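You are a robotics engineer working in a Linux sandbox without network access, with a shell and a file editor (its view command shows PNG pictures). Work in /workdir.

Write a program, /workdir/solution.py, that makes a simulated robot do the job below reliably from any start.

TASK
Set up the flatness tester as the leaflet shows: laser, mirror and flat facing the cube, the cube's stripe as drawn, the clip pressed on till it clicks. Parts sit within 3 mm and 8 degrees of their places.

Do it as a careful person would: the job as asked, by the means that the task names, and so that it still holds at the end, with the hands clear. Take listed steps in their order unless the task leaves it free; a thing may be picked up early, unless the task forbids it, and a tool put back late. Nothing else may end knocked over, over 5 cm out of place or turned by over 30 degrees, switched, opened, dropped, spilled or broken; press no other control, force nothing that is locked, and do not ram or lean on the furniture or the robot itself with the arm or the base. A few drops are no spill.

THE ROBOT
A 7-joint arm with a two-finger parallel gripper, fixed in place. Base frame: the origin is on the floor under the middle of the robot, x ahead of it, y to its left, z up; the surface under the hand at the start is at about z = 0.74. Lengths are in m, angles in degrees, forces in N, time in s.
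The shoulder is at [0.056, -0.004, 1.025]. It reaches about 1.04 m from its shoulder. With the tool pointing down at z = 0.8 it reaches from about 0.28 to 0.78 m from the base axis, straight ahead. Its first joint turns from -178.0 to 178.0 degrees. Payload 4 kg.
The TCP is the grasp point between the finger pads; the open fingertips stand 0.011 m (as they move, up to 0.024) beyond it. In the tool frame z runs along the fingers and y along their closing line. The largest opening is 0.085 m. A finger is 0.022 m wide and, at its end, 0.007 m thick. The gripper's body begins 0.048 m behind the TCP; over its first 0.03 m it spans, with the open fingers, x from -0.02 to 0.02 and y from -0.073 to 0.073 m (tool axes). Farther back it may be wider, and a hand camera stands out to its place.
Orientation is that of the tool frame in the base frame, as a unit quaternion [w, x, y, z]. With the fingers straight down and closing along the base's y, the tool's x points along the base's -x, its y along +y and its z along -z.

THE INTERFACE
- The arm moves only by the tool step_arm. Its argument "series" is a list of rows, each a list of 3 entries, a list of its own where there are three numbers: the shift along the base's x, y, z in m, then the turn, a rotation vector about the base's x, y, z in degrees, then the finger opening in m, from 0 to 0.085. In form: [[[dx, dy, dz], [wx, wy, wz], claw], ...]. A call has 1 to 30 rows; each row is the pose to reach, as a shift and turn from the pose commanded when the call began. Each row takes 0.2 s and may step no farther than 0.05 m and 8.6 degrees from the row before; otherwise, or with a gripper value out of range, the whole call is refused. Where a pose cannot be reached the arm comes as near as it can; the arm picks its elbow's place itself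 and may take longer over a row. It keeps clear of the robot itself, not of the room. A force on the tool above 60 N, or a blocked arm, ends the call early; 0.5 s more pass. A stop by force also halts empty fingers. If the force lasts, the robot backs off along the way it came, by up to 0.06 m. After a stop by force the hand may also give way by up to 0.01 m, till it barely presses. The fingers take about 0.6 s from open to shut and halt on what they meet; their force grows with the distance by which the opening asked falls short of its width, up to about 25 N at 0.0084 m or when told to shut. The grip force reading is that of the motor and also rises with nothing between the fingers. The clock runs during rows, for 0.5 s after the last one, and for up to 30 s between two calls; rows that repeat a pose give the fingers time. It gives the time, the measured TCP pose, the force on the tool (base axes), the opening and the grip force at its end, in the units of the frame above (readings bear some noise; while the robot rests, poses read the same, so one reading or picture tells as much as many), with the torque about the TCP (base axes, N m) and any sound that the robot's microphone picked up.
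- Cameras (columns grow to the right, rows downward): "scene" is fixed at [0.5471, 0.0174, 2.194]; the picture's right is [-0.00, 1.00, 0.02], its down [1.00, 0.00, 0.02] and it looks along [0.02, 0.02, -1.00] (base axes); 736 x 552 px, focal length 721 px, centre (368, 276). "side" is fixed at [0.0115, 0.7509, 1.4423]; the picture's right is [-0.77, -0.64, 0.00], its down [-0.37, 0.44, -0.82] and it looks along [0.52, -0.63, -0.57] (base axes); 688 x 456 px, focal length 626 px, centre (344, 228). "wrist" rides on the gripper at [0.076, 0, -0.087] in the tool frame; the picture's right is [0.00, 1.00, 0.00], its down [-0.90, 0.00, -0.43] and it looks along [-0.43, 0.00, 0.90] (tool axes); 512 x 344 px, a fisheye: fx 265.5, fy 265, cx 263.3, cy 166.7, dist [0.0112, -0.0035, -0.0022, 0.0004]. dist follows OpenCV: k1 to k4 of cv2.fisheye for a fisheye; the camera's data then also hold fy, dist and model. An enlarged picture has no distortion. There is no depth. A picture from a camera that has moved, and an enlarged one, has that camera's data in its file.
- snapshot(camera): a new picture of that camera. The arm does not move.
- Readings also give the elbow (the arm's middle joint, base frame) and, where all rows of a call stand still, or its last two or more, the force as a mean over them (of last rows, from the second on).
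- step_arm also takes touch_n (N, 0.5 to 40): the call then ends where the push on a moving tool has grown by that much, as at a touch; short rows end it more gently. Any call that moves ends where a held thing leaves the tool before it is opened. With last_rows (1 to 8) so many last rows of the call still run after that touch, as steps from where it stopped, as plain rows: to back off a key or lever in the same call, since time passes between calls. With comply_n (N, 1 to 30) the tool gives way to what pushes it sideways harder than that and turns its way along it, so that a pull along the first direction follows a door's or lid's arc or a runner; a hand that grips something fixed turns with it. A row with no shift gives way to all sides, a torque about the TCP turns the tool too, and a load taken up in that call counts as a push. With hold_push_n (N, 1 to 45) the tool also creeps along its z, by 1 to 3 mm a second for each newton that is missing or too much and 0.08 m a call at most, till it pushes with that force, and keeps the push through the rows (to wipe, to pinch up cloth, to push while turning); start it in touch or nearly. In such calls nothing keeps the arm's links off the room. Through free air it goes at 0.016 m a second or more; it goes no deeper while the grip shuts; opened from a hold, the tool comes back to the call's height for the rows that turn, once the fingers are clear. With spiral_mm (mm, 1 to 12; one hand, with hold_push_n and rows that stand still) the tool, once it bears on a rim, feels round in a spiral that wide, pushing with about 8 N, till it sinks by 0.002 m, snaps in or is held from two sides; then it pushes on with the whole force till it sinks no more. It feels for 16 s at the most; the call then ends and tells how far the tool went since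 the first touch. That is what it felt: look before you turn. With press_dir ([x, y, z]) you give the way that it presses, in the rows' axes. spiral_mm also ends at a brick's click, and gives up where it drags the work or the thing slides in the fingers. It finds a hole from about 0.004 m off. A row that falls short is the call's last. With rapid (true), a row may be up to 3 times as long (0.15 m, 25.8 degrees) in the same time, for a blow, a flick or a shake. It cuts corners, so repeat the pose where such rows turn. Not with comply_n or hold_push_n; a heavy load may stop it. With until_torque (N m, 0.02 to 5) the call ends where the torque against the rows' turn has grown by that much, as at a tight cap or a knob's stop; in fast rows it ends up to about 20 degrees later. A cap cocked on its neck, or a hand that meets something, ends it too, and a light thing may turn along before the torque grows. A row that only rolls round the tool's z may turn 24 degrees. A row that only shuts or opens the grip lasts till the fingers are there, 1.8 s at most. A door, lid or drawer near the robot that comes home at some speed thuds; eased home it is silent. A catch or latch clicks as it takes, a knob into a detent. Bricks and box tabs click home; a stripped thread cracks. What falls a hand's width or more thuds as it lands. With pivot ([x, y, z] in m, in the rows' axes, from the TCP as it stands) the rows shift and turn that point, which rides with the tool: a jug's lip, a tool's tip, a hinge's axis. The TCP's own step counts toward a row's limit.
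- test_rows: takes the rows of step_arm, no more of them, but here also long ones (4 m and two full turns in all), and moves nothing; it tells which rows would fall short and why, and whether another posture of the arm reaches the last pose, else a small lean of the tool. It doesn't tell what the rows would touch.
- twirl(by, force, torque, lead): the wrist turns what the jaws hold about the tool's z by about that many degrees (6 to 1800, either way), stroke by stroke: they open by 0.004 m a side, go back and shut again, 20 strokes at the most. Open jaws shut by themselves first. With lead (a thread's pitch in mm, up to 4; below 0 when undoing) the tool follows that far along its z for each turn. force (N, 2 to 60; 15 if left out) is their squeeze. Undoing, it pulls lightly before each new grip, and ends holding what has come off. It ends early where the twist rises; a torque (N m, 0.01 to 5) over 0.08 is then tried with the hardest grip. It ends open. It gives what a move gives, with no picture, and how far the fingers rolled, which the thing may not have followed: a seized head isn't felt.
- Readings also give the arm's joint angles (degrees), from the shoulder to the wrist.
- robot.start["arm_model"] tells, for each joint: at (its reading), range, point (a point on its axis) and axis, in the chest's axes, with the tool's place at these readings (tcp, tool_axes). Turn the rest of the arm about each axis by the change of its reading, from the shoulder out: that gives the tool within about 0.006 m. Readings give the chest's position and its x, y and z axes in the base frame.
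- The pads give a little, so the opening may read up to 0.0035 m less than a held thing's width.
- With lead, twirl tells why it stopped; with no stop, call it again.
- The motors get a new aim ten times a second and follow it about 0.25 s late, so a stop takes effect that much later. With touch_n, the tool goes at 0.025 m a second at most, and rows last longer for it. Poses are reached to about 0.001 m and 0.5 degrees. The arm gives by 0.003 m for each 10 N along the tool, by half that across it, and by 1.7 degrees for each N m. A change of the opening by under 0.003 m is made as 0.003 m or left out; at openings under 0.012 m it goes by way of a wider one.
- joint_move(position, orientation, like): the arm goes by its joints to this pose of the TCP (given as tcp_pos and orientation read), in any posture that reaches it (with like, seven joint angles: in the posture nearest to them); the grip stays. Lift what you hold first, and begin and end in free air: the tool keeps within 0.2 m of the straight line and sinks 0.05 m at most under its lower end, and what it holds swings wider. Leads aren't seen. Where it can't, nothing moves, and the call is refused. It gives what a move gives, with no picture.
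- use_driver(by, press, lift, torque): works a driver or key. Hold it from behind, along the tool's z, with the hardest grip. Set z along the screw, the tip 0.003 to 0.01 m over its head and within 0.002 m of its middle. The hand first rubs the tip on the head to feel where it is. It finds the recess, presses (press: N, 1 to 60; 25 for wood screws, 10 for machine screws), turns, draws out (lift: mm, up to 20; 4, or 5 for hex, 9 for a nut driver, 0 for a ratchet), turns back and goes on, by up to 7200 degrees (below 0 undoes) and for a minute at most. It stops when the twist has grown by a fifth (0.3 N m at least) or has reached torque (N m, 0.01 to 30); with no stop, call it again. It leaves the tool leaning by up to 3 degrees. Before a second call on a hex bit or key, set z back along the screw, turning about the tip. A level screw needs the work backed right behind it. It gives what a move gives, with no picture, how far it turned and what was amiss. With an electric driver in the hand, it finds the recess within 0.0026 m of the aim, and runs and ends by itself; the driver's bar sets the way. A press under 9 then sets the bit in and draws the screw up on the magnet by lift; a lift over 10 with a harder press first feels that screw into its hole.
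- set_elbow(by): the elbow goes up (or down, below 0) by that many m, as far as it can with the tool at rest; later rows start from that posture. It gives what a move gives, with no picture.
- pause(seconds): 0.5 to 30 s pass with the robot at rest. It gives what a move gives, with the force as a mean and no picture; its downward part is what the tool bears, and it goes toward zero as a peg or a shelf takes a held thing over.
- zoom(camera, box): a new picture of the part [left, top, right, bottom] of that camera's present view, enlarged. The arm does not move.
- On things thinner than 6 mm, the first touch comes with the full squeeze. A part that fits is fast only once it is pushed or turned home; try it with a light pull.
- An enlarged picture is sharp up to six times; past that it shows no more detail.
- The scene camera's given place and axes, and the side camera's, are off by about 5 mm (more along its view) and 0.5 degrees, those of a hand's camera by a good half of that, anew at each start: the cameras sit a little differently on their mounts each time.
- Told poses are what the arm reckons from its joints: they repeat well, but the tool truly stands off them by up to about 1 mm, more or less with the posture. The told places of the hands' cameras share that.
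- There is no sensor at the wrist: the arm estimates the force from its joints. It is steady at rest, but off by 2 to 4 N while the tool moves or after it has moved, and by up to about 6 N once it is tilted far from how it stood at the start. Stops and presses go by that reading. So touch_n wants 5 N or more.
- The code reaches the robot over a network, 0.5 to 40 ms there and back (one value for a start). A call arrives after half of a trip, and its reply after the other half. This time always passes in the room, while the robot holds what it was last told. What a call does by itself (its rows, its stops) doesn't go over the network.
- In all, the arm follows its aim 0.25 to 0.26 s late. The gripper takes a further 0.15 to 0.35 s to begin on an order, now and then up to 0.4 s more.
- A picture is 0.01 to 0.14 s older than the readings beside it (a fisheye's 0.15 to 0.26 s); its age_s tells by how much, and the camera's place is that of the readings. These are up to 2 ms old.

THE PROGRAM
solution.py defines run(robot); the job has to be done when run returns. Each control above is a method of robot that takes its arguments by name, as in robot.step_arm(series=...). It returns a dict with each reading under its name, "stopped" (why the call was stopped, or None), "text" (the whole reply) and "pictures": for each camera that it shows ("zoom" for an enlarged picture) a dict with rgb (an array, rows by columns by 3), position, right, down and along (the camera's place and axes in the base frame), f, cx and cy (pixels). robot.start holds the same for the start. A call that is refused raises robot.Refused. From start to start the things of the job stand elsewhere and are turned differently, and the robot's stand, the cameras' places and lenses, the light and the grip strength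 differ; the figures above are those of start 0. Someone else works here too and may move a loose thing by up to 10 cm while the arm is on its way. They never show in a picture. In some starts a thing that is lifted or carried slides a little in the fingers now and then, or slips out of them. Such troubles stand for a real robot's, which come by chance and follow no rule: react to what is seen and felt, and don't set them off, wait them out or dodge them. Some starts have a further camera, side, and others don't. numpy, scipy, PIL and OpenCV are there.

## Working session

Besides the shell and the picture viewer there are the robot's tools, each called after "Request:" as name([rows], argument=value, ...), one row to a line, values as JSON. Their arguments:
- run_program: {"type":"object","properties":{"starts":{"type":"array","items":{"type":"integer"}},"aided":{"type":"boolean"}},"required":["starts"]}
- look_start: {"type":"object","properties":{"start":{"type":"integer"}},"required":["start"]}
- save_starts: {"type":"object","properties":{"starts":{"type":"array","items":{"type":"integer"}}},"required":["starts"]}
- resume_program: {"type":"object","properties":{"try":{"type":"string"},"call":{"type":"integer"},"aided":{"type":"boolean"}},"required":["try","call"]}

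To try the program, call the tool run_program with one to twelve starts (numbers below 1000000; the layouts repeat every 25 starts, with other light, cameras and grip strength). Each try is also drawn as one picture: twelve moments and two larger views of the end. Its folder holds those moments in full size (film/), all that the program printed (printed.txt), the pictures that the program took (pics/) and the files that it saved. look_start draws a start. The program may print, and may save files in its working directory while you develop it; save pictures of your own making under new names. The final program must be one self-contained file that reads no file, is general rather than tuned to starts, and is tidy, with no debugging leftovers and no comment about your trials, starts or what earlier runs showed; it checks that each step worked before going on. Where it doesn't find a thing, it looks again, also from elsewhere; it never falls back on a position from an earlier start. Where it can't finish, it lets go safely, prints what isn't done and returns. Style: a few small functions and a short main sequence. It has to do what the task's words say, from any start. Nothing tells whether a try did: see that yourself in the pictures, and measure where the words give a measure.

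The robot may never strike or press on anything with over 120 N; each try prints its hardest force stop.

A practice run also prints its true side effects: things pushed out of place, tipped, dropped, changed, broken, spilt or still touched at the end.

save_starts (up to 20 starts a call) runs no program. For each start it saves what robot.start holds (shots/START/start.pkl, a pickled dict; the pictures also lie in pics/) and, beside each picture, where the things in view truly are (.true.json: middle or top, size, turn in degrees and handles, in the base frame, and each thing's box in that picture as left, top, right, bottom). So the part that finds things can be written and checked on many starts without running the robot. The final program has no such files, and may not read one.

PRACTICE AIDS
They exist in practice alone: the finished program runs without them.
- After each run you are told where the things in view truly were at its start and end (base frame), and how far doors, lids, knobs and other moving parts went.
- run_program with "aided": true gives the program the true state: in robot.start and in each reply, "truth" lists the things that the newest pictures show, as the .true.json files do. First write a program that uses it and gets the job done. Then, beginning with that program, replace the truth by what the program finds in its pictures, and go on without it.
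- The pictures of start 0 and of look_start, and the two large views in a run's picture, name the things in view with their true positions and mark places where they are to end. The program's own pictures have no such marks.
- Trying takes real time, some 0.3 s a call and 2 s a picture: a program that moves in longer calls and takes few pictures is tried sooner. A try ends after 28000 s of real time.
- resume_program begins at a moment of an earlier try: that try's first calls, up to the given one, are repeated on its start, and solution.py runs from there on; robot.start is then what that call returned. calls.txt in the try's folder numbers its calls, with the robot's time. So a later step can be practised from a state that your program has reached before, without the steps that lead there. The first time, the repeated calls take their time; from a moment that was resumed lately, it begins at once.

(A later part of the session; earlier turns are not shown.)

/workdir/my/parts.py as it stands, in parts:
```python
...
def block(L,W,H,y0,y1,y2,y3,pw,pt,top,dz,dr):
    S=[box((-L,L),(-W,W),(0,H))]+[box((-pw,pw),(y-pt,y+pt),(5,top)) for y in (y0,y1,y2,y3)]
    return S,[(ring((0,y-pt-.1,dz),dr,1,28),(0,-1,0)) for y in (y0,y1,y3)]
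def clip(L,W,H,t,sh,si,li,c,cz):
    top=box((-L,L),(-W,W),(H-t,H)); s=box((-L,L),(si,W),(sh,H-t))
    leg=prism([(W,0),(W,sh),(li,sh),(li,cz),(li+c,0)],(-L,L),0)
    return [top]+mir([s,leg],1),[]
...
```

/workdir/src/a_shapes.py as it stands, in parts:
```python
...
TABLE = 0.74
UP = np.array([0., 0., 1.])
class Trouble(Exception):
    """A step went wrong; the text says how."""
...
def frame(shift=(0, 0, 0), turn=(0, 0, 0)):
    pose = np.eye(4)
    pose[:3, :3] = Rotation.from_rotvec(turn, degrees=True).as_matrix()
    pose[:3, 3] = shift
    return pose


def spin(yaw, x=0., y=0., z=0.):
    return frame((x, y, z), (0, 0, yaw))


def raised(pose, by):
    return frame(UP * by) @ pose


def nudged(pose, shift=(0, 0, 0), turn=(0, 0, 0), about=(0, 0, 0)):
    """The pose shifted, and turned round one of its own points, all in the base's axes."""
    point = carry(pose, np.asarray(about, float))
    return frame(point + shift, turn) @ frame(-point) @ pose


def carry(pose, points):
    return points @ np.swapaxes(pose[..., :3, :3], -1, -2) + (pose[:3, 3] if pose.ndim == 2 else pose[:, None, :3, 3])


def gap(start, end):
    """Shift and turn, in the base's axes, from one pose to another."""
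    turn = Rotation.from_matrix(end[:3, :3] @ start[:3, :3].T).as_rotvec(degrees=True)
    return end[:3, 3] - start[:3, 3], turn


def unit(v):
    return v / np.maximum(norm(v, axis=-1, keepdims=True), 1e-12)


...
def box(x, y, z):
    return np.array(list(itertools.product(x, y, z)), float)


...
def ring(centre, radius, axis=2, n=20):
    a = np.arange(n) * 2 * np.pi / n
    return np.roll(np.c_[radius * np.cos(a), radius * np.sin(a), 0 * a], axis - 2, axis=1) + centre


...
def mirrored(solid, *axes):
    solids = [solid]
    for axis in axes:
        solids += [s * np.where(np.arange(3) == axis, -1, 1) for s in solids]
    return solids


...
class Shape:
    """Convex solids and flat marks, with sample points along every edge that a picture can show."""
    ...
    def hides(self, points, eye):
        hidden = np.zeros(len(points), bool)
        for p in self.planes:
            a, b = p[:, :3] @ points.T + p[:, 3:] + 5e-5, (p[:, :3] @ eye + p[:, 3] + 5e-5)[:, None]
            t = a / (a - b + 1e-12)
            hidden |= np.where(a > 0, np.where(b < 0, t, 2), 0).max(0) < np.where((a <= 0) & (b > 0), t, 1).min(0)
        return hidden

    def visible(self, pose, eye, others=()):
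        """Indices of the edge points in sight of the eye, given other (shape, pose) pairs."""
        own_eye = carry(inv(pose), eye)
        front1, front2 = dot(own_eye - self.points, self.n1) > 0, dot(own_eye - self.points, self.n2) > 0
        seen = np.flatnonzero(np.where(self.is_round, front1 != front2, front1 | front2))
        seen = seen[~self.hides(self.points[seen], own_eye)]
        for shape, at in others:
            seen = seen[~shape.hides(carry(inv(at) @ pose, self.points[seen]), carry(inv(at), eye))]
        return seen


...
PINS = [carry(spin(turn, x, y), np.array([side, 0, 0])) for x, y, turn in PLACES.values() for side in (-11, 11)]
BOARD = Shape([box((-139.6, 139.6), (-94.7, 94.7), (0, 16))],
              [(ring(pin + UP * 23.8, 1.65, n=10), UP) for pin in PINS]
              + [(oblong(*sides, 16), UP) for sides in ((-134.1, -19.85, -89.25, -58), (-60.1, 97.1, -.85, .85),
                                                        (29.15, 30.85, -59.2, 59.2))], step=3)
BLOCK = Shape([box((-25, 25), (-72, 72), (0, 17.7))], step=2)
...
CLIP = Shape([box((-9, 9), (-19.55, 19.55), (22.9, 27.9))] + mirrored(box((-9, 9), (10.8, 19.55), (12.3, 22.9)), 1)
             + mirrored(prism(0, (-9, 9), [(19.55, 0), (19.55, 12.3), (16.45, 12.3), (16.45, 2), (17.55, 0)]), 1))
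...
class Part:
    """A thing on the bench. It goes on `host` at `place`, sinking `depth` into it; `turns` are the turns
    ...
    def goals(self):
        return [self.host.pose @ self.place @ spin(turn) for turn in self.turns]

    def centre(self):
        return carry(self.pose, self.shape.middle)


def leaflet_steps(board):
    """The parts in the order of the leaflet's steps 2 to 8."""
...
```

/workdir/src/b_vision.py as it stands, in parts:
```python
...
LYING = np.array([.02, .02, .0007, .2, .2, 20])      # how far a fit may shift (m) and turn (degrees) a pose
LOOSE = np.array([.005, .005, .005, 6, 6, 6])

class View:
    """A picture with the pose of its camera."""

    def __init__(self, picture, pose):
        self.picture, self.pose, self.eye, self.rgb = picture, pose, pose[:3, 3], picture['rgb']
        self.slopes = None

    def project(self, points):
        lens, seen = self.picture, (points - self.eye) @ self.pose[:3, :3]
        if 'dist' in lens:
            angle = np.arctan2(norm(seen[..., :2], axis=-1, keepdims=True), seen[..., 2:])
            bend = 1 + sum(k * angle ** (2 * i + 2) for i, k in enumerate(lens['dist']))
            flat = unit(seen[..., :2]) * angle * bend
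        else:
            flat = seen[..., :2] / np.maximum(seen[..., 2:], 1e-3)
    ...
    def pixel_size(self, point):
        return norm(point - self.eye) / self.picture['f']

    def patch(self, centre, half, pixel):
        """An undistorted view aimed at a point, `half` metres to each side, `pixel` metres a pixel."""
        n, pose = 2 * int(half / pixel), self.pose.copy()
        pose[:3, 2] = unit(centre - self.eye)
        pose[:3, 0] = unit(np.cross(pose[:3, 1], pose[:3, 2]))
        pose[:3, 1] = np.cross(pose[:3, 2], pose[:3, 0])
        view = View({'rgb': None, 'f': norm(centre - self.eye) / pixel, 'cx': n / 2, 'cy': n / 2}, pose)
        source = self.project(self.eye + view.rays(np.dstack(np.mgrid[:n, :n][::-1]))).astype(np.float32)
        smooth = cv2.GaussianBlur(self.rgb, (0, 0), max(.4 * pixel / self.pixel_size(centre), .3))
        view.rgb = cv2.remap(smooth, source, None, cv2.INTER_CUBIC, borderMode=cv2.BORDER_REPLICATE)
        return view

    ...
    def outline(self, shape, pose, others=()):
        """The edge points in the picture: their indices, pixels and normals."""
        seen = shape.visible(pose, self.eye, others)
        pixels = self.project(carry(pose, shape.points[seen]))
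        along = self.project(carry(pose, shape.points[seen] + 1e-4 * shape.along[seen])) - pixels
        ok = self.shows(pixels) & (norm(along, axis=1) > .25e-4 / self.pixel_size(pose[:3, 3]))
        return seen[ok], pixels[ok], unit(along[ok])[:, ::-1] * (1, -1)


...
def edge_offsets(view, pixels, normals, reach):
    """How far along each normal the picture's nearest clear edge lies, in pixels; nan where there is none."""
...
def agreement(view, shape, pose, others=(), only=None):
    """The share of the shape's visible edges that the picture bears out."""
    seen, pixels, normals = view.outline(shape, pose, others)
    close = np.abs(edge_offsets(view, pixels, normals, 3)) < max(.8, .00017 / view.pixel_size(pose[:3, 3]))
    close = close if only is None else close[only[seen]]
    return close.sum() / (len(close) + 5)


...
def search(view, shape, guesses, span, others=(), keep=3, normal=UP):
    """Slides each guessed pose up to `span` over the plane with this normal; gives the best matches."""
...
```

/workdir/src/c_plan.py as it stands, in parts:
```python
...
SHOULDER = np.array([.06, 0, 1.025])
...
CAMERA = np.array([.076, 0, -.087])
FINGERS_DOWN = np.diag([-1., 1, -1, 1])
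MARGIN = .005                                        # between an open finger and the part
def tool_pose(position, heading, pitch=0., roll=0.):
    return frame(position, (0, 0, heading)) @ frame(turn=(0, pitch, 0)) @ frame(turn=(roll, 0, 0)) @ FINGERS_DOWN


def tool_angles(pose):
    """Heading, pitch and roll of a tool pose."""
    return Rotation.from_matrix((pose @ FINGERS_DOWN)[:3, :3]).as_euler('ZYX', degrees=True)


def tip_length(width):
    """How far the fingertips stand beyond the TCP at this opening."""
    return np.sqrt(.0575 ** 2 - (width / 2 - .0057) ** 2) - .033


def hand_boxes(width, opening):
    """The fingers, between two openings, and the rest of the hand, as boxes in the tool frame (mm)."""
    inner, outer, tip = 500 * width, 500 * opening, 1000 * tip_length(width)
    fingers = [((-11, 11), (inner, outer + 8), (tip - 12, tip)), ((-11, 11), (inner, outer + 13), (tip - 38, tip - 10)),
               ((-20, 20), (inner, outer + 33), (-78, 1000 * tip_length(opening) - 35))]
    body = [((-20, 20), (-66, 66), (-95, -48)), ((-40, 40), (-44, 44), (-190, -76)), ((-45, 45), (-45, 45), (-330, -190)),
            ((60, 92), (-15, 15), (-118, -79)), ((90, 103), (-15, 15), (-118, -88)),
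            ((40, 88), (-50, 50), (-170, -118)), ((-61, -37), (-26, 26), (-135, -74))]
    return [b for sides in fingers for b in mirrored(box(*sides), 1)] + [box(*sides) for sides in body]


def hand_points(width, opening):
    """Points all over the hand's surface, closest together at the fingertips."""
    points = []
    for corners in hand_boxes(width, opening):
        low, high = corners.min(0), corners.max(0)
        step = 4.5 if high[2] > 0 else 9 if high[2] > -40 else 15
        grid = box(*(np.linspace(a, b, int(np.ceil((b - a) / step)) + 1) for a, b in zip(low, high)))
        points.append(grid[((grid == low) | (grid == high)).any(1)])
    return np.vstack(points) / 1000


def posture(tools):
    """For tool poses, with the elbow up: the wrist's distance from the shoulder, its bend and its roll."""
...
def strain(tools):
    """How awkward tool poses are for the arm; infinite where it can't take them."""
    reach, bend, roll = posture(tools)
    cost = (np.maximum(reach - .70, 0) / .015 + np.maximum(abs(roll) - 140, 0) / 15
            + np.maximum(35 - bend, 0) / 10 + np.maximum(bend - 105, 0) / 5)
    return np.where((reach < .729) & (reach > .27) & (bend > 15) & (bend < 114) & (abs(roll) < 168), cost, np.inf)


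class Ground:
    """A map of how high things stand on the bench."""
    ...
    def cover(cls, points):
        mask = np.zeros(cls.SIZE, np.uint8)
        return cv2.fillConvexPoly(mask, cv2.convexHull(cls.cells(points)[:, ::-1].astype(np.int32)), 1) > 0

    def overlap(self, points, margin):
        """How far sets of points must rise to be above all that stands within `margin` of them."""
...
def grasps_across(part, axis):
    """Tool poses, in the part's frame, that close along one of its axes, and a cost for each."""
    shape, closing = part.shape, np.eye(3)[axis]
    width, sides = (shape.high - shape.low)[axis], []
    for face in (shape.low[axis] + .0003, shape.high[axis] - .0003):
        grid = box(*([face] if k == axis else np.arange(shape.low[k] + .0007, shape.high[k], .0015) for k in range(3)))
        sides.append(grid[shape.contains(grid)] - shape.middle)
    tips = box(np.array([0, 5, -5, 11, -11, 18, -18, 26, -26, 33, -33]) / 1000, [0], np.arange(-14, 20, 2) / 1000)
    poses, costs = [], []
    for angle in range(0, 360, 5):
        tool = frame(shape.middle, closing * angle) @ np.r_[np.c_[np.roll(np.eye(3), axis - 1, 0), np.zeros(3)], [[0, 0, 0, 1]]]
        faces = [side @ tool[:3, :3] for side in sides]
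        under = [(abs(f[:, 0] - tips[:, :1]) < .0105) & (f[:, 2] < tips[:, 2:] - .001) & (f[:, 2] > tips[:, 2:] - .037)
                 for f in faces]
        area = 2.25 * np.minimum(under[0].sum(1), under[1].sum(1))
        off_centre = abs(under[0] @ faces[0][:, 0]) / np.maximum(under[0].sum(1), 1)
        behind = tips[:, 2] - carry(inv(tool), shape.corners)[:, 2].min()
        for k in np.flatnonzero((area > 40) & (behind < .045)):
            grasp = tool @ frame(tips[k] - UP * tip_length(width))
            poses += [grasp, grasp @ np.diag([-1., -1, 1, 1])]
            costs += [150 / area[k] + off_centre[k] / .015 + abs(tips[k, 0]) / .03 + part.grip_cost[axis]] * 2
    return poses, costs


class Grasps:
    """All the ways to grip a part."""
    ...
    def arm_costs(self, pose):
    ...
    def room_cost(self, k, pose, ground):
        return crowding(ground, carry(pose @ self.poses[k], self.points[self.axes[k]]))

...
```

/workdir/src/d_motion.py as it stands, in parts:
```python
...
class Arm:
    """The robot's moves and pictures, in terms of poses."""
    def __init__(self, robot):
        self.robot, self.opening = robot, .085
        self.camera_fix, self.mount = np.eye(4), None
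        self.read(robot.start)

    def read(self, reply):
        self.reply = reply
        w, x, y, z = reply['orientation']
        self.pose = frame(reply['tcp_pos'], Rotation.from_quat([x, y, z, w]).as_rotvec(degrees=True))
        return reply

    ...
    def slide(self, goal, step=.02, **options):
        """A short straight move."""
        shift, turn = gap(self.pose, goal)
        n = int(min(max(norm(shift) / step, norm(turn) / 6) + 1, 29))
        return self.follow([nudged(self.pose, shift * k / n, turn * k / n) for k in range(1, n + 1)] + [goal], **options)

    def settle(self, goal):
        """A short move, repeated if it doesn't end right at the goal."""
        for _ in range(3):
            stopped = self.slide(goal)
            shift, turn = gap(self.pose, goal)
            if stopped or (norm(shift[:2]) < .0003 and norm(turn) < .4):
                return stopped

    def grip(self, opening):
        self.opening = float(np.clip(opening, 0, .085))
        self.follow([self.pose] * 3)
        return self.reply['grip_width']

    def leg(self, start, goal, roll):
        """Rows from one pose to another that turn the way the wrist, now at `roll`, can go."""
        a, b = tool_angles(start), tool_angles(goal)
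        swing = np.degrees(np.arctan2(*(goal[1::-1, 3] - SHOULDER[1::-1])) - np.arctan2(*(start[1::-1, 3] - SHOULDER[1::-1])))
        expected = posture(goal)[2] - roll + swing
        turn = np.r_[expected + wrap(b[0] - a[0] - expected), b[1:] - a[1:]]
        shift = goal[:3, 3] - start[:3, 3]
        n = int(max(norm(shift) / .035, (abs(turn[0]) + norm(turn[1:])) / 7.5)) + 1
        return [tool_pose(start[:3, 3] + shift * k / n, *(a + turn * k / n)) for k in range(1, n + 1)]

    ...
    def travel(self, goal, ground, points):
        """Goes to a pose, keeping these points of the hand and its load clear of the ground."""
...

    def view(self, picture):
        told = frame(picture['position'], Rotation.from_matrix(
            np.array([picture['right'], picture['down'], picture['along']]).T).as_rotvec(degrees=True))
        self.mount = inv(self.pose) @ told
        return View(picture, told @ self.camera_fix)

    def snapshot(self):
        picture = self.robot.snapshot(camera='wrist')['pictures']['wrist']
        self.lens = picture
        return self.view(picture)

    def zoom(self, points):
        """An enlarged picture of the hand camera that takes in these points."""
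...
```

View /workdir/my/m1.png

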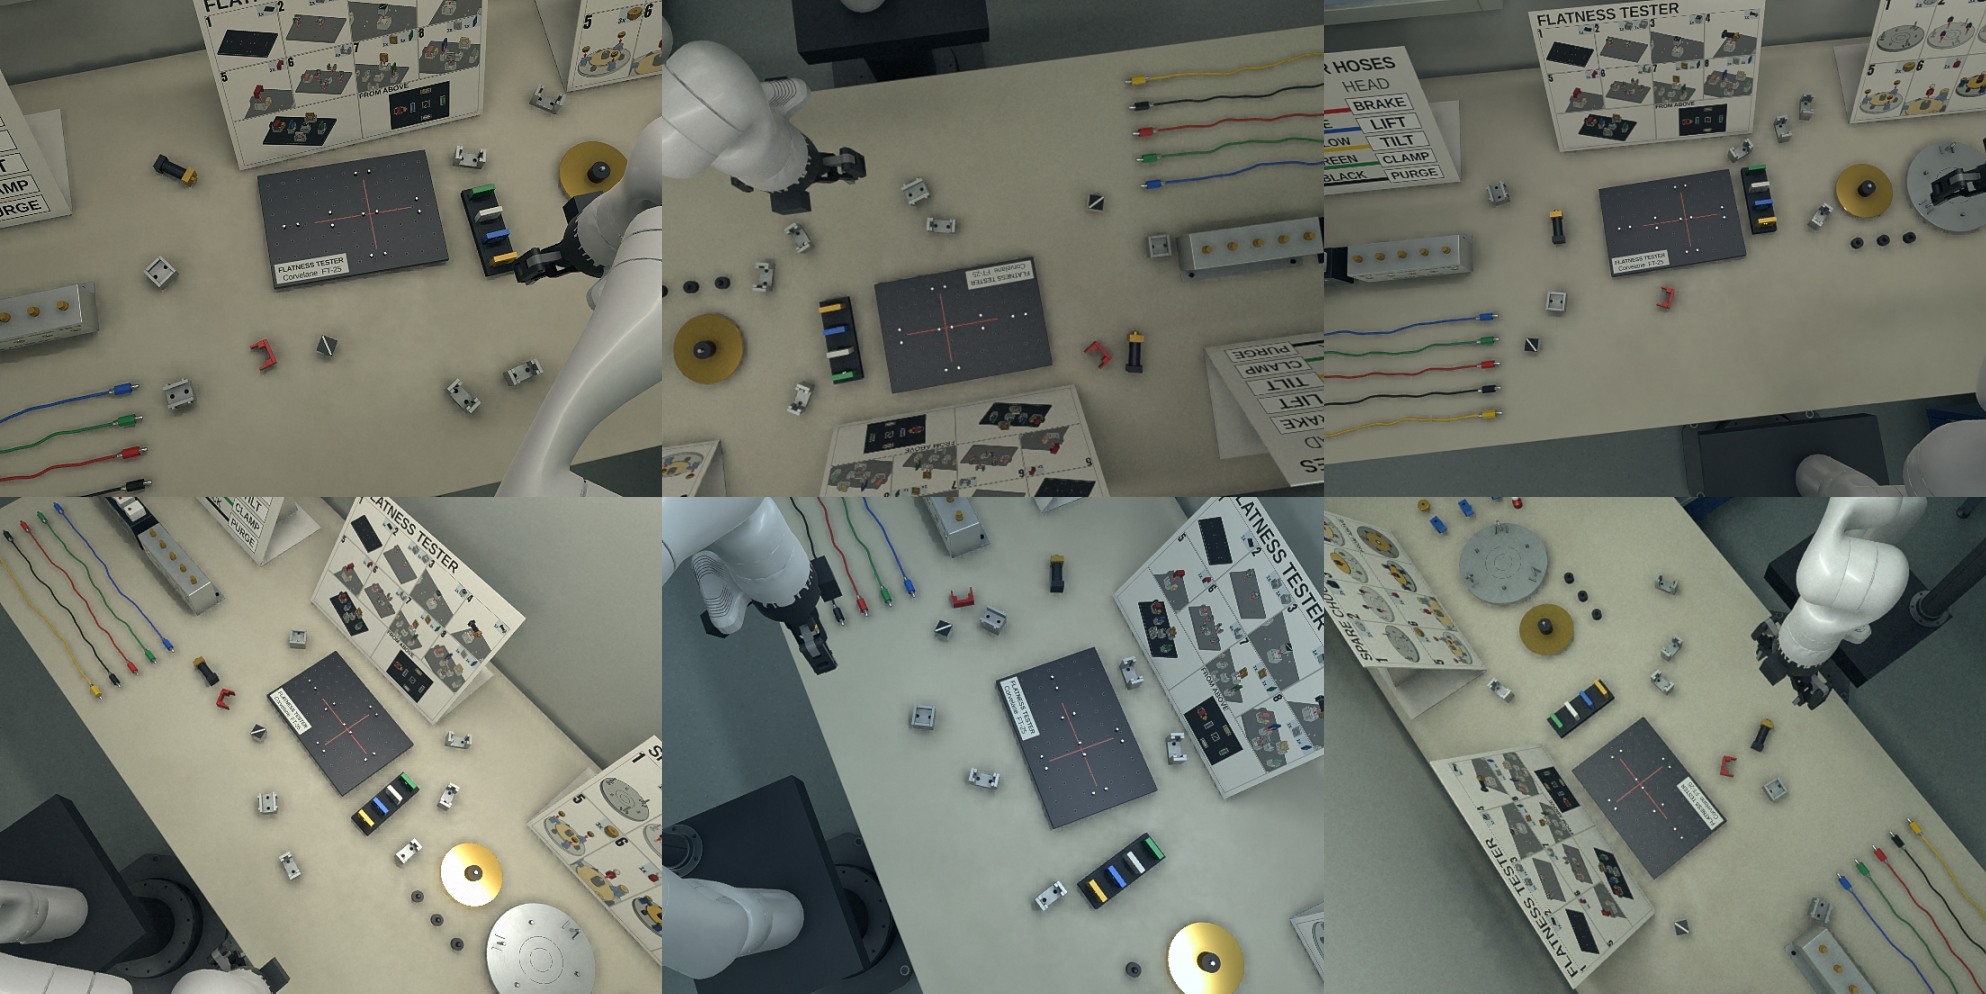

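```bash
cd /workdir; python3 - <<'E'
import re
s=open('src/c_plan.py').read()
a=s.index('def hand_boxes'); b=s.index('def hand_points')
s=s[:a]+'''def finger_boxes(width, opening):
    """The room that the fingers take between two openings, and the palm, in the tool frame (mm)."""
    inner, outer, tip = 500 * width, 500 * opening, 1000 * tip_length(width)
    finger = [box((-11, 11), (inner, outer + 8), (tip - 12, tip)), box((-11, 11), (inner, outer + 13), (tip - 38, tip - 10)),
              box((-20, 20), (inner, outer + 33), (-78, 1000 * tip_length(opening) - 35))]
    return [b for link in finger for b in mirrored(link, 1)] + [box((-20, 20), (-66, 66), (-95, -48))]


'''+s[b:]
s=s.replace("for corners in hand_boxes(width, opening):","for corners in finger_boxes(width, opening) + HAND_BODY:")
s=s.replace("FINGERS_DOWN = ","""HAND_BODY = [box((-40, 40), (-44, 44), (-190, -76)), box((-45, 45), (-45, 45), (-330, -190)),
             box((60, 92), (-15, 15), (-118, -79)), box((90, 103), (-15, 15), (-118, -88)),
             box((40, 88), (-50, 50), (-170, -118)), box((-61, -37), (-26, 26), (-135, -74))]
FINGERS_DOWN = """,1)
open('src/c_plan.py','w').write(s)

s=open('src/d_motion.py').read()
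s=s.replace("""        self.camera_fix, self.mount = np.eye(4), None
        self.read(robot.start)
""","""        self.camera_fix, self.lens = np.eye(4), robot.start['pictures']['wrist']
        self.read(robot.start)
        self.view(self.lens)
""")
s=s.replace("""        picture = self.robot.snapshot(camera='wrist')['pictures']['wrist']
        self.lens = picture
        return self.view(picture)
""","""        return self.view(self.robot.snapshot(camera='wrist')['pictures']['wrist'])
""")
s=s.replace("""    def view(self, picture):
        told = frame(picture['position'], Rotation.from_matrix(
            np.array([picture['right'], picture['down'], picture['along']]).T).as_rotvec(degrees=True))
        self.mount = inv(self.pose) @ told
        return View(picture, told @ self.camera_fix)
""","""    def elbow_up(self, goal):
        \"\"\"Goes by the joints to a pose in free air, in the posture that the planning takes for granted.\"\"\"
        x, y, z, w = Rotation.from_matrix(goal[:3, :3]).as_quat()
        like = [bearing(goal[:3, 3]), 10, 0, 90, 0, 50, float(posture(goal)[2])]
        self.read(self.robot.joint_move(position=goal[:3, 3].tolist(), orientation=[w, x, y, z], like=like))

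    def fingers(self):
        width = self.reply['grip_width']
        return Shape(finger_boxes(width, width), step=50), self.pose

    def view(self, picture):
        self.mount = inv(self.pose) @ camera_pose(picture)
        return View(picture, camera_pose(picture) @ self.camera_fix, [self.fingers()])
""")
s=s.replace("swing = np.degrees(np.arctan2(*(goal[1::-1, 3] - SHOULDER[1::-1])) - np.arctan2(*(start[1::-1, 3] - SHOULDER[1::-1])))\n        expected = posture(goal)[2] - roll + swing","expected = posture(goal)[2] - roll + bearing(goal[:3, 3]) - bearing(start[:3, 3])")
open('src/d_motion.py','w').write(s)

s=open('src/c_plan.py').read()
s=s.replace("def tip_length(width):",'''def bearing(point):
    return np.degrees(np.arctan2(point[1] - SHOULDER[1], point[0] - SHOULDER[0]))


def tip_length(width):''')
open('src/c_plan.py','w').write(s)

s=open('src/b_vision.py').read()
s=s.replace('''class View:
    """A picture with the pose of its camera."""

    def __init__(self, picture, pose):
        self.picture, self.pose, self.eye, self.rgb = picture, pose, pose[:3, 3], picture['rgb']
        self.slopes = None
''','''def camera_pose(picture):
    axes = np.array([picture['right'], picture['down'], picture['along']]).T
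    return frame(picture['position'], Rotation.from_matrix(axes).as_rotvec(degrees=True))


class View:
    """A picture with the pose of its camera and the (shape, pose) pairs that are always in its way."""

    def __init__(self, picture, pose, blinds=()):
        self.picture, self.pose, self.eye, self.rgb = picture, pose, pose[:3, 3], picture['rgb']
        self.blinds, self.slopes = blinds, None
''')
s=s.replace("'cx': n / 2, 'cy': n / 2}, pose)","'cx': n / 2, 'cy': n / 2}, pose, self.blinds)")
s=s.replace("seen = shape.visible(pose, self.eye, others)","seen = shape.visible(pose, self.eye, [*others, *self.blinds])")
s+='''

def measure(view, shape, guesses, span, slack, others=(), normal=UP):
    """The best fit from the guesses' best matches: a pose and its agreement."""
    starts = search(view, shape, guesses, span, others, normal=normal)
    return max((fit(view, shape, start, slack, others) for _, start in starts), key=lambda found: found[1])
'''
open('src/b_vision.py','w').write(s)

s=open('src/a_shapes.py').read()
s=s.replace('''        for shape, at in others:
            seen = seen[~shape.hides(carry(inv(at) @ pose, self.points[seen]), carry(inv(at), eye))]
''','''        middle = carry(pose, self.middle)
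        for shape, at in others:
            if norm(np.cross(carry(at, shape.middle) - eye, unit(middle - eye))) < shape.radius + self.radius:
                seen = seen[~shape.hides(carry(inv(at) @ pose, self.points[seen]), carry(inv(at), eye))]
''')
open('src/a_shapes.py','w').write(s)
E
cat > src/e_bench.py <<'E'


# ---------------------------------------------------------------- the bench

class Bench:
    """What is known of the things on the bench."""

    def __init__(self):
        self.board, self.block = Part('board', BOARD), Part('slotted block', BLOCK)
        self.parts = leaflet_steps(self.board)
        self.clutter = np.full(Ground.SIZE, TABLE, np.float32)

    def things(self, *but):
        return [(p.shape, p.pose) for p in (self.board, self.block, *self.parts) if p.pose is not None and p not in but]

    def ground(self, *but):
        solids = [carry(pose, solid) for shape, pose in self.things(*but) for solid in shape.solids]
        if self.board.pose is not None:
            solids += [carry(self.board.pose, ring(pin + UP * 24, 3, n=6) / 1000) for pin in PINS]
        heights = self.clutter.copy()
        for solid in solids:
            np.maximum(heights, solid[:, 2].max(), out=heights, where=Ground.cover(solid))
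        return Ground(heights)

    def shift(self, part, pose):
        """Gives a part a new pose; what is fitted to it goes along."""
        for rider in self.parts:
            if rider.fitted and rider.host is part:
                self.shift(rider, pose @ inv(part.pose) @ rider.pose)
        part.pose = pose


def station(radius, azimuth, pitch):
    """A tool pose from which the camera looks down on the bench."""
    pose = tool_pose((0, 0, 0), 180 + azimuth, pitch)
    return nudged(pose, carry(spin(azimuth), np.array([radius, 0, TABLE + .4])) - carry(pose, CAMERA))


STATIONS = ([station(.40, a, 25) for a in (45, 5, -35)] + [station(.52, a, 25) for a in (-40, -12, 18, 48)]
            + [station(.64, a, 35) for a in (45, 25, 5, -15, -35)])


def viewpoint(point, distance, like, ground, hand):
    """A tool pose, turned much like the given one, that has the point in clear sight beyond the fingers."""
    tools = np.array([tool_pose(point, heading, pitch) @ frame((-.012, 0, -distance))
                      for heading in range(0, 360, 10) for pitch in range(-40, 61, 10)])
    sights = unit(point - carry(tools, CAMERA[None])[:, 0])
    slant = np.degrees(np.arccos(-sights[:, 2]))
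    turn = np.degrees(Rotation.from_matrix(tools[:, :3, :3] @ like[:3, :3].T).magnitude())
    cost = strain(tools) + turn / 40 + ((slant - 30) / 15) ** 2
    lines = point - sights[:, None] * np.linspace(.06, .2, 8)[:, None]
    cost += 5 * (ground.overlap(lines, .016) > 0) + 50 * (ground.overlap(carry(tools, hand), .016) > -.015)
    if cost.min() > 50 and distance < .3:
        return viewpoint(point, distance + .04, like, ground, hand)
    return tools[cost.argmin()]


def camera_error(sightings):
    """From (camera pose, board pose) pairs: the turn and shift of the camera that make them agree, and the board's pose."""
    first = sightings[0][1]

    def unpack(x):
        return frame(x[:3] / 1000, x[3:6]), spin(x[6], x[7], x[8], TABLE)

    def misfit(x):
        fix, board = unpack(x)
        off = [carry(camera @ fix @ inv(camera) @ seen, BOARD.corners) - carry(board, BOARD.corners) for camera, seen in sightings]
        return np.r_[1000 * np.ravel(off), x[:3] / 4, x[3:6]]

    start = np.r_[np.zeros(6), np.degrees(np.arctan2(first[1, 0], first[0, 0])), first[:2, 3]]
    return unpack(least_squares(misfit, start, loss='soft_l1').x)
E
cat > src/g_task.py <<'E'


# ---------------------------------------------------------------- the job

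SURE = .5                                            # the agreement at which a fit is believed
HOVER = .028                                         # above the rim, where a part is lined up with its place


class Job:
    def __init__(self, robot):
        self.arm, self.bench = Arm(robot), Bench()
        self.held, self.in_hand, self.grasp_sets = None, None, {}

    def grasps(self, part):
        if part.shape not in self.grasp_sets:
            self.grasp_sets[part.shape] = Grasps(part)
        return self.grasp_sets[part.shape]

    def hand(self):
        width = self.arm.reply['grip_width']
        points = hand_points(width, width)
        return np.vstack([points, carry(self.in_hand, self.held.shape.points[::3])]) if self.held else points

    def go(self, goal):
        self.arm.travel(goal, self.bench.ground(self.held), self.hand())

    def look(self, part, like, distance=.075):
        self.go(viewpoint(part.centre(), distance, like, self.bench.ground(), self.hand()))
        corners = carry(part.pose, part.shape.corners)
        return self.arm.zoom(np.vstack([corners + step for step in box(*[(-.006, .006)] * 3)]))

    def calibrate(self):
        board, sightings = self.bench.board, []
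        self.arm.camera_fix = np.eye(4)
        for heading, pitch in ((-100, 20), (-35, 45), (0, 10), (35, 45), (100, 20)):
            view = self.look(board, tool_pose((0, 0, 0), bearing(board.centre()) + 180 + heading, pitch), .19)
            pose, score = measure(view, BOARD, [board.pose @ spin(turn) for turn in (-2, 0, 2)], .015, 2 * LOOSE)
            if score > SURE:
                sightings.append((view.pose, pose))
        if len(sightings) < 3:
            raise Trouble('the board is not where it was seen')
        self.arm.camera_fix, pose = camera_error(sightings)
        self.bench.shift(board, pose)

    def inspect(self, part, like):
        view = self.look(part, like)
        guesses = [nudged(part.pose, turn=UP * turn, about=part.shape.middle) for turn in (-8, -4, 0, 4, 8)]
        pose, score = measure(view, part.shape, guesses, .008, LYING, self.bench.things(part))
        if score < SURE:
            raise Trouble(f'the {part.name} is not where it was seen')
        self.bench.shift(part, pose)

    def plan(self, part):
        """The grasp to use and the pose to take the part to: its place or, failing that, a free spot."""
        grasps, ground = self.grasps(part), self.bench.ground(part)

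        def direct(start, beat):
            choice = (beat, None, None)
            for goal in part.goals():
                cost, k = grasps.best([start, goal], ground, choice[0])
                choice = choice if k is None else (cost, k, goal)
            return choice

        best = (*direct(part.pose, np.inf), True)
        if best[0] > 8:
            for spot in free_spots(part, ground):
                rest = direct(spot, 14)[0] + 3
                cost, k = grasps.best([part.pose, spot], ground, best[0] - rest)
                best = best if k is None else (cost + rest, k, spot, False)
        if best[1] is None:
            raise Trouble(f'there is no room to grip the {part.name}')
        return best[1:]

    def pick(self, part, k):
        grasps = self.grasps(part)
        width, tool = grasps.widths[grasps.axes[k]], part.pose @ grasps.poses[k]
        self.arm.grip(width + 2 * MARGIN)
        self.go(raised(tool, max(carry(part.pose, part.shape.corners)[:, 2].max() + .03 - tool[2, 3], .03)))
        if self.arm.slide(raised(tool, .004), step=.005, touch_n=10) or self.arm.settle(tool):
            raise Trouble(f'the fingers met something at the {part.name}')
        self.held, self.in_hand = part, inv(self.arm.pose) @ part.pose
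        if not -.0045 < self.arm.grip(0) - width < .002:
            raise Trouble(f'the fingers missed the {part.name}')
        if self.arm.slide(raised(self.arm.pose, .025), step=.008):
            raise Trouble(f'the {part.name} did not come up')

    def measure_held(self, view):
        part, tool = self.held, self.arm.pose
        guesses = [nudged(tool @ self.in_hand, turn=tool[:3, 1] * turn, about=part.shape.middle) for turn in (-8, -4, 0, 4, 8)]
        pose, score = measure(view, part.shape, guesses, .006, LOOSE, normal=tool[:3, 0])
        if score < SURE:
            raise Trouble(f'the {part.name} is not in the hand as it was')
        self.in_hand, part.pose = inv(tool) @ pose, pose

    def line_up(self, goal):
        """Holds the part over its place, measures both, and gives the place anew."""
        part, host = self.held, self.held.host
        on_host = inv(host.pose) @ goal
        self.go(raised(goal, part.depth + HOVER) @ inv(self.in_hand))
        around = carry(goal, box((-.03, .03), (-.03, .03), [0]))
        view = self.arm.zoom(np.vstack([carry(self.arm.pose @ self.in_hand, 1.2 * part.shape.corners), around]))
        self.measure_held(view)
        slack = np.array([.003, .003, .0003, .02, .02, .2]) if host.shape is BOARD else LYING / 3
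        pose, score = fit(view, host.shape, host.pose, slack, self.bench.things(host))
        if score < SURE:
            raise Trouble(f'the {host.name} is not where it was seen')
        self.bench.shift(host, levelled(pose, about=on_host[:3, 3]))
        return host.pose @ on_host

    def insert(self, goal):
        part = self.held
        for _ in range(3):
            goal = self.line_up(goal)
            tool = goal @ inv(self.in_hand)
            self.arm.settle(raised(tool, part.depth + .004))
            self.arm.slide(raised(tool, -.0005), step=.002, touch_n=8)
            if self.arm.pose[2, 3] - tool[2, 3] < (.008 if part.shape is CLIP else .002):
                return self.release()
            self.arm.slide(raised(self.arm.pose, part.depth), step=.008)
        raise Trouble(f'the {part.name} will not go in')

    def set_down(self, spot):
        self.go(raised(spot, .02) @ inv(self.in_hand))
        self.measure_held(self.arm.zoom(carry(self.arm.pose @ self.in_hand, 1.3 * self.held.shape.corners)))
        tool = spot @ inv(self.in_hand)
        self.arm.settle(raised(tool, .004))
        self.arm.slide(raised(tool, -.0005), step=.002, touch_n=8)
        self.release()

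    def release(self):
        part, self.held = self.held, None
        part.pose = self.arm.pose @ self.in_hand
        self.arm.grip(self.arm.reply['grip_width'] + 2 * MARGIN + .001)
        self.arm.slide(raised(self.arm.pose, .03), step=.01)

    def install(self, part):
        for _ in range(4):
            self.inspect(part, part.pose @ self.grasps(part).poses[self.plan(part)[0]])
            k, target, final = self.plan(part)
            self.pick(part, k)
            if final:
                self.insert(target)
                self.inspect(part, self.arm.pose)
                part.fitted = True
                return
            self.set_down(target)


def levelled(pose, about):
    """An upright pose without its slight tilt."""
    return nudged(pose, turn=np.degrees(np.cross(pose[:3, 2], UP)), about=about)


def resting(shape, up, yaw, x, y, floor=TABLE):
    """The shape lying on the floor with this axis of its own upward and its middle over x, y."""
    pose = spin(yaw) @ frame(turn=Rotation.align_vectors([UP], [up])[0].as_rotvec(degrees=True))
    middle = carry(pose, shape.middle)
    return nudged(pose, (x - middle[0], y - middle[1], floor - carry(pose, shape.corners)[:, 2].min()))


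def free_spots(part, ground):
    """Poses on open parts of the table, in easy reach, where a part can be gripped afresh."""
    room = ndimage.distance_transform_edt(ground.heights < TABLE + .003) * Ground.CELL
    places = np.dstack(np.mgrid[:room.shape[0], :room.shape[1]]) * Ground.CELL + Ground.ORIGIN
    merit = np.minimum(room, .09) - abs(norm(places, axis=2) - .5) / 5 - norm(places - part.centre()[:2], axis=2) / 30
    x, y = places[np.unravel_index(np.where(places[..., 0] > .36, merit, -1).argmax(), room.shape)]
    return [resting(part.shape, UP, yaw, x, y) for yaw in range(0, 360, 20)]
E
cat > my/dbg.py <<'E'


# ======== dev logging
import time as _t, pickle as _pk, sys as _sys
np.set_printoptions(precision=2, suppress=True, linewidth=200)
_T0 = _t.time(); _N = [0]; _LOG = []
def _p(*a): print('[%4d]' % (_t.time() - _T0), *a, flush=True)
def _ps(P): return '%s %s' % (np.round(P[:3, 3] * 1000, 1), np.round(Rotation.from_matrix(P[:3, :3]).as_euler('ZYX', degrees=True), 1))
_follow = Arm.follow
def follow(self, poses, **o):
    r = _follow(self, poses, **o); s, t = gap(poses[-1], self.pose); R = self.reply
    extra = [l for l in R['text'].split('\n') if l.split(':')[0] not in ('clock','tcp_pos','orientation','force','wrist_torque','grip_width','finger_force','joint angles','elbow','chest position','chest axes')]
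    _p('   mv%d' % len(poses), np.round(self.pose[:3, 3] * 1000, 1), np.round(tool_angles(self.pose)).astype(int), 'e', np.round(s * 1000, 1), '%.1f' % norm(t), 'F', R['force'], 'w%.1f' % (R['grip_width'] * 1000), 'J', np.round(R['joint angles']).astype(int), 't%d' % R['clock'], o or '', r or '', extra or '')
    return r
Arm.follow = follow
_NAMES = {id(v): k for k, v in list(globals().items()) if isinstance(v, Shape)}
def _draw(view, shape, pose, others, name):
    im = cv2.resize(np.ascontiguousarray(view.rgb[..., ::-1]), None, fx=1.5, fy=1.5, interpolation=cv2.INTER_CUBIC)
    im = np.clip(255 * (im / 255.) ** .7, 0, 255).astype(np.uint8)
    seen, px, n = view.outline(shape, pose, others)
    ok = np.abs(edge_offsets(view, px, n, 3)) < max(.8, .00017 / view.pixel_size(pose[:3, 3]))
    for p, o in zip(px, ok): cv2.circle(im, tuple(np.rint(((p + .5) * 1.5 - .5) * 16).astype(int)), 14, (0, 255, 0) if o else (0, 0, 255), -1, cv2.LINE_AA, 4)
    cv2.imwrite(name, im)
_fit = fit
def fit(view, shape, start, slack, others=(), **k):
    pose, score = _fit(view, shape, start, slack, others, **k)
    caller = _sys._getframe(1).f_code.co_name
    if caller != '<genexpr>': _note(caller, view, shape, start, pose, score, others)
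    return pose, score
def _note(caller, view, shape, start, pose, score, others):
    _N[0] += 1; nm = _NAMES.get(id(shape), '?')
    d = carry(pose, shape.middle) - carry(start, shape.middle)
    _p(' fit#%d' % _N[0], caller, nm, 'score %.2f' % score, _ps(pose), 'moved', np.round(d * 1000, 1), np.round(gap(start, pose)[1], 1))
    _draw(view, shape, pose, others, 'f%03d_%s_%s.jpg' % (_N[0], caller, nm))
    _LOG.append(dict(n=_N[0], caller=caller, name=nm, pic=view.picture, cam=view.pose, start=start, pose=pose, score=score, others=[(_NAMES.get(id(s)), p) for s, p in others], blinds=[(s.solids, p) for s, p in view.blinds]))
_measure = measure
def measure(view, shape, guesses, span, slack, others=(), **k):
    pose, score = _measure(view, shape, guesses, span, slack, others, **k)
    _note(_sys._getframe(1).f_code.co_name, view, shape, guesses[len(guesses) // 2], pose, score, others)
    return pose, score
def _trace(cls, *names):
    for name in names:
        def make(f, name):
            def g(self, *a, **k):
                _p(name.upper(), *[x.name for x in a if isinstance(x, Part)])
                return f(self, *a, **k)
            return g
        setattr(cls, name, make(getattr(cls, name), name))
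_trace(Job, *[n for n in ('pick', 'insert', 'set_down', 'release', 'install', 'calibrate', 'press', 'survey', 'recover') if hasattr(Job, n)])
_plan = Job.plan
def plan(self, part):
    r = _plan(self, part); g = self.grasps(part); k = r[0]; gr = self.bench.ground(part)
    _p(' plan', part.name, 'axis', g.axes[k], 'costs %.1f' % g.costs[k], [('%.1f' % g.arm_costs(P)[k], g.room_cost(k, P, gr), np.round(tool_angles(P @ g.poses[k])).tolist()) for P in (part.pose, r[1])], 'tcp', np.round(g.poses[k][:3, 3] * 1000, 1), _ps(r[1]), r[2:])
    return r
Job.plan = plan
def _save(): _pk.dump(_LOG, open('fits.pkl', 'wb'))
E
cat > my/aid.py <<'E'

def from_truth(bench, truth):
    by = {}
    for t in truth: by.setdefault(t['name'], []).append(t)
    def P(t, z=0): return spin(t['yaw'], t['centre'][0], t['centre'][1], TABLE + z)
    bench.board.pose = P(by['breadboard'][0])
    names = {'cradle': 'laser cradle', 'seat': 'cube seat', 'cube': 'splitter cube', 'laser': 'laser', 'clip': 'laser clip', 'flat': 'gold flat', 'mirror': 'green mirror', 'screen': 'white screen', 'lens': 'blue lens'}
    for p in bench.parts:
        t = by['slotted holder'].pop() if 'holder' in p.name else by[names[p.name]][0]
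        p.pose = P(t, .005 if p.depth == .024 else 0)
        if p.name == 'laser': p.pose = p.pose @ frame((-.0035, 0, 0))
        if p.name == 'clip': p.pose = p.pose @ frame((0, 0, .009)) @ frame(turn=(0, 90, 0)) @ frame((0, 0, -.014))
    f = bench.parts[9].pose
    bench.block.pose = f @ frame((0, .057, -.005))
E
cat > my/r1.py <<'E'

def run(robot):
    job = Job(robot); arm, bench = job.arm, job.bench
    try:
        truth = robot.start['truth']
        truth = truth if isinstance(truth, list) else truth['things']
        from_truth(bench, truth)
        arm.elbow_up(STATIONS[0]); _p(arm.reply['text'])
        views = []
        for s in STATIONS:
            job.go(s); v = arm.snapshot(); views.append(dict(pic=v.picture, tool=arm.pose))
        job.calibrate(); _p('fix', _ps(arm.camera_fix), 'board', _ps(bench.board.pose))
        _pk.dump(dict(views=views, fix=arm.camera_fix, truth=truth), open('survey.pkl', 'wb'))
        for part in bench.parts:
            job.install(part)
    except Trouble as e:
        _p('TROUBLE', e)
    finally:
        _save()
E
cat > my/build.sh <<'E'
#!/bin/bash
cd /workdir; cat src/*.py "$@" > solution.py; python3 -m py_compile solution.py && wc -l solution.py
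E
chmod +x my/build.sh; my/build.sh my/dbg.py my/aid.py my/r1.py
cat > my/t2.py <<'E'
import sys,json,time
exec(open('/workdir/solution.py').read())
print([(np.round(posture(s),2)) for s in STATIONS])
class R: pass
import pickle
for st in map(int,sys.argv[1:]):
    r=R(); r.start=pickle.load(open(f'/workdir/shots/{st}/start.pkl','rb'))
    job=Job(r); from_truth(job.bench,json.load(open(f'/workdir/shots/{st}/pics/000_scene.true.json'))['things'])
    for p in job.bench.parts:
        k,t,f=job.plan(p)
        if not f: p.pose=t; k,t,f=job.plan(p)
        p.pose=t
E
python3 my/t2.py 0
```

```text
962 solution.py
[array([  0.35,  41.98, -16.94]), array([ 0.34, 42.42, -2.31]), array([ 0.34, 42.16, 14.26]), array([ 0.42, 39.8 ,  9.99]), array([ 0.41, 39.41,  3.4 ]), array([ 0.41, 39.46, -5.02]), array([  0.43,  39.97, -11.3 ]), array([  0.48,  27.66, -11.39]), array([ 0.47, 26.72, -7.19]), array([ 0.47, 26.27, -1.52]), array([ 0.47, 26.42,  4.48]), array([ 0.48, 27.14,  9.52])]
[   0]  plan cradle axis 0 costs 1.1 [('0.0', np.float64(0.0), [-158.0, 5.0, 0.0]), ('0.0', np.float64(0.0), [59.0, 5.0, 0.0])] tcp [ 0.  -1.8 36.6] [550.   38.5 756. ] [149.   0.   0.] (True,)
[   1]  plan seat axis 0 costs 0.6 [('0.0', np.float64(0.0), [-167.0, -5.0, 0.0]), ('0.0', np.float64(0.0), [-121.0, -5.0, 0.0])] tcp [ 0.   2.  35.9] [440.3 104.5 756. ] [-31.   0.   0.] (True,)
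[   1]  plan cube axis 0 costs 0.6 [('0.0', np.float64(0.0), [-112.0, -0.0, 0.0]), ('0.2', np.float64(0.0), [-121.0, -0.0, 0.0])] tcp [ 0.   0.  34.6] [440.3 104.5 775.5] [-31.   0.   0.] (True,)
[   2]  plan laser axis 1 costs 4.8 [('0.1', np.float64(0.0), [-132.0, 10.0, 0.0]), ('1.4', np.float64(0.5), [-31.0, 10.0, -0.0])] tcp [-28.    0.   41.1] [550.   38.5 775.4] [149.   0.   0.] (True,)
[   4]  plan clip axis 1 costs 2.8 [('2.8', np.float64(0.7), [153.0, 45.0, 0.0]), ('2.6', np.float64(1.2), [-31.0, -45.0, 0.0])] tcp [-18.2   0.   39.3] [550.   38.5 775.2] [-31.   0.   0.] (True,)
[   5]  plan flat holder axis 0 costs 0.3 [('0.1', np.float64(0.0), [45.0, -10.0, 0.0]), ('0.1', np.float64(0.0), [-121.0, -10.0, 0.0])] tcp [ 0.  -2.3 30.2] [404.2  44.4 756. ] [149.   0.   0.] (True,)
[   5]  plan mirror holder axis 0 costs 0.7 [('0.1', np.float64(0.5), [-177.0, -10.0, 0.0]), ('0.1', np.float64(0.0), [149.0, -10.0, 0.0])] tcp [ 0.   4.8 44. ] [373.4 144.6 756. ] [-121.    0.    0.] (True,)
[   5]  plan screen holder axis 0 costs 0.3 [('0.0', np.float64(0.0), [162.0, 0.0, 0.0]), ('0.0', np.float64(0.0), [-121.0, 0.0, 0.0])] tcp [ 0.   0.  26.4] [476.3 164.5 756. ] [149.   0.   0.] (True,)
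[   5]  plan lens holder axis 0 costs 0.7 [('0.2', np.float64(0.0), [-140.0, -10.0, 0.0]), ('0.1', np.float64(0.0), [149.0, -10.0, 0.0])] tcp [ 0.  -4.8 44. ] [494.3  72.  756. ] [59.  0.  0.] (True,)
[   6]  plan flat axis 0 costs 1.3 [('0.0', np.float64(0.0), [-176.0, 5.0, 0.0]), ('0.0', np.float64(0.5), [59.0, 5.0, 0.0])] tcp [ 0.  -2.5 52.1] [404.2  44.4 766. ] [149.   0.   0.] (True,)
[   6]  plan mirror axis 0 costs 1.3 [('0.0', np.float64(0.0), [-176.0, -5.0, 0.0]), ('0.1', np.float64(0.5), [149.0, -5.0, 0.0])] tcp [ 0.   2.5 52.1] [373.4 144.6 766. ] [-121.    0.    0.] (True,)
[   7]  plan screen axis 0 costs 1.2 [('0.0', np.float64(0.0), [-176.0, -0.0, 0.0]), ('0.0', np.float64(0.5), [-121.0, -0.0, 0.0])] tcp [ 0.   0.  52.2] [476.3 164.5 766. ] [-31.   0.   0.] (True,)
[   7]  plan lens axis 0 costs 1.2 [('0.0', np.float64(0.0), [-176.0, -0.0, 0.0]), ('0.0', np.float64(0.5), [-31.0, -0.0, -0.0])] tcp [ 0.   0.  52.2] [494.3  72.  766. ] [59.  0.  0.] (True,)
```

```bash
cd /workdir; python3 - <<'E'
s=open('src/c_plan.py').read()
s=s.replace("tips = box(np.array([0, 5, -5, 11, -11, 18, -18, 26, -26, 33, -33]) / 1000, [0], np.arange(-14, 20, 2) / 1000)","tips = box(np.arange(-36, 37, 4), [0], np.arange(-16, 20, 2)) / 1000")
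open('src/c_plan.py','w').write(s)
E
my/build.sh my/dbg.py my/aid.py my/r1.py; python3 my/t2.py 0 | grep -E 'laser|clip'
```

```text
962 solution.py
[   3]  plan laser axis 1 costs 3.9 [('0.1', np.float64(0.0), [-132.0, 10.0, 0.0]), ('1.4', np.float64(1.2), [-31.0, 10.0, -0.0])] tcp [-25.4   0.   37.5] [550.   38.5 775.4] [149.   0.   0.] (True,)
[   7]  plan clip axis 1 costs 2.8 [('2.8', np.float64(0.0), [153.0, 45.0, 0.0]), ('2.6', np.float64(1.2), [-31.0, -45.0, 0.0])] tcp [-19.    0.   38.6] [550.   38.5 775.2] [-31.   0.   0.] (True,)
```

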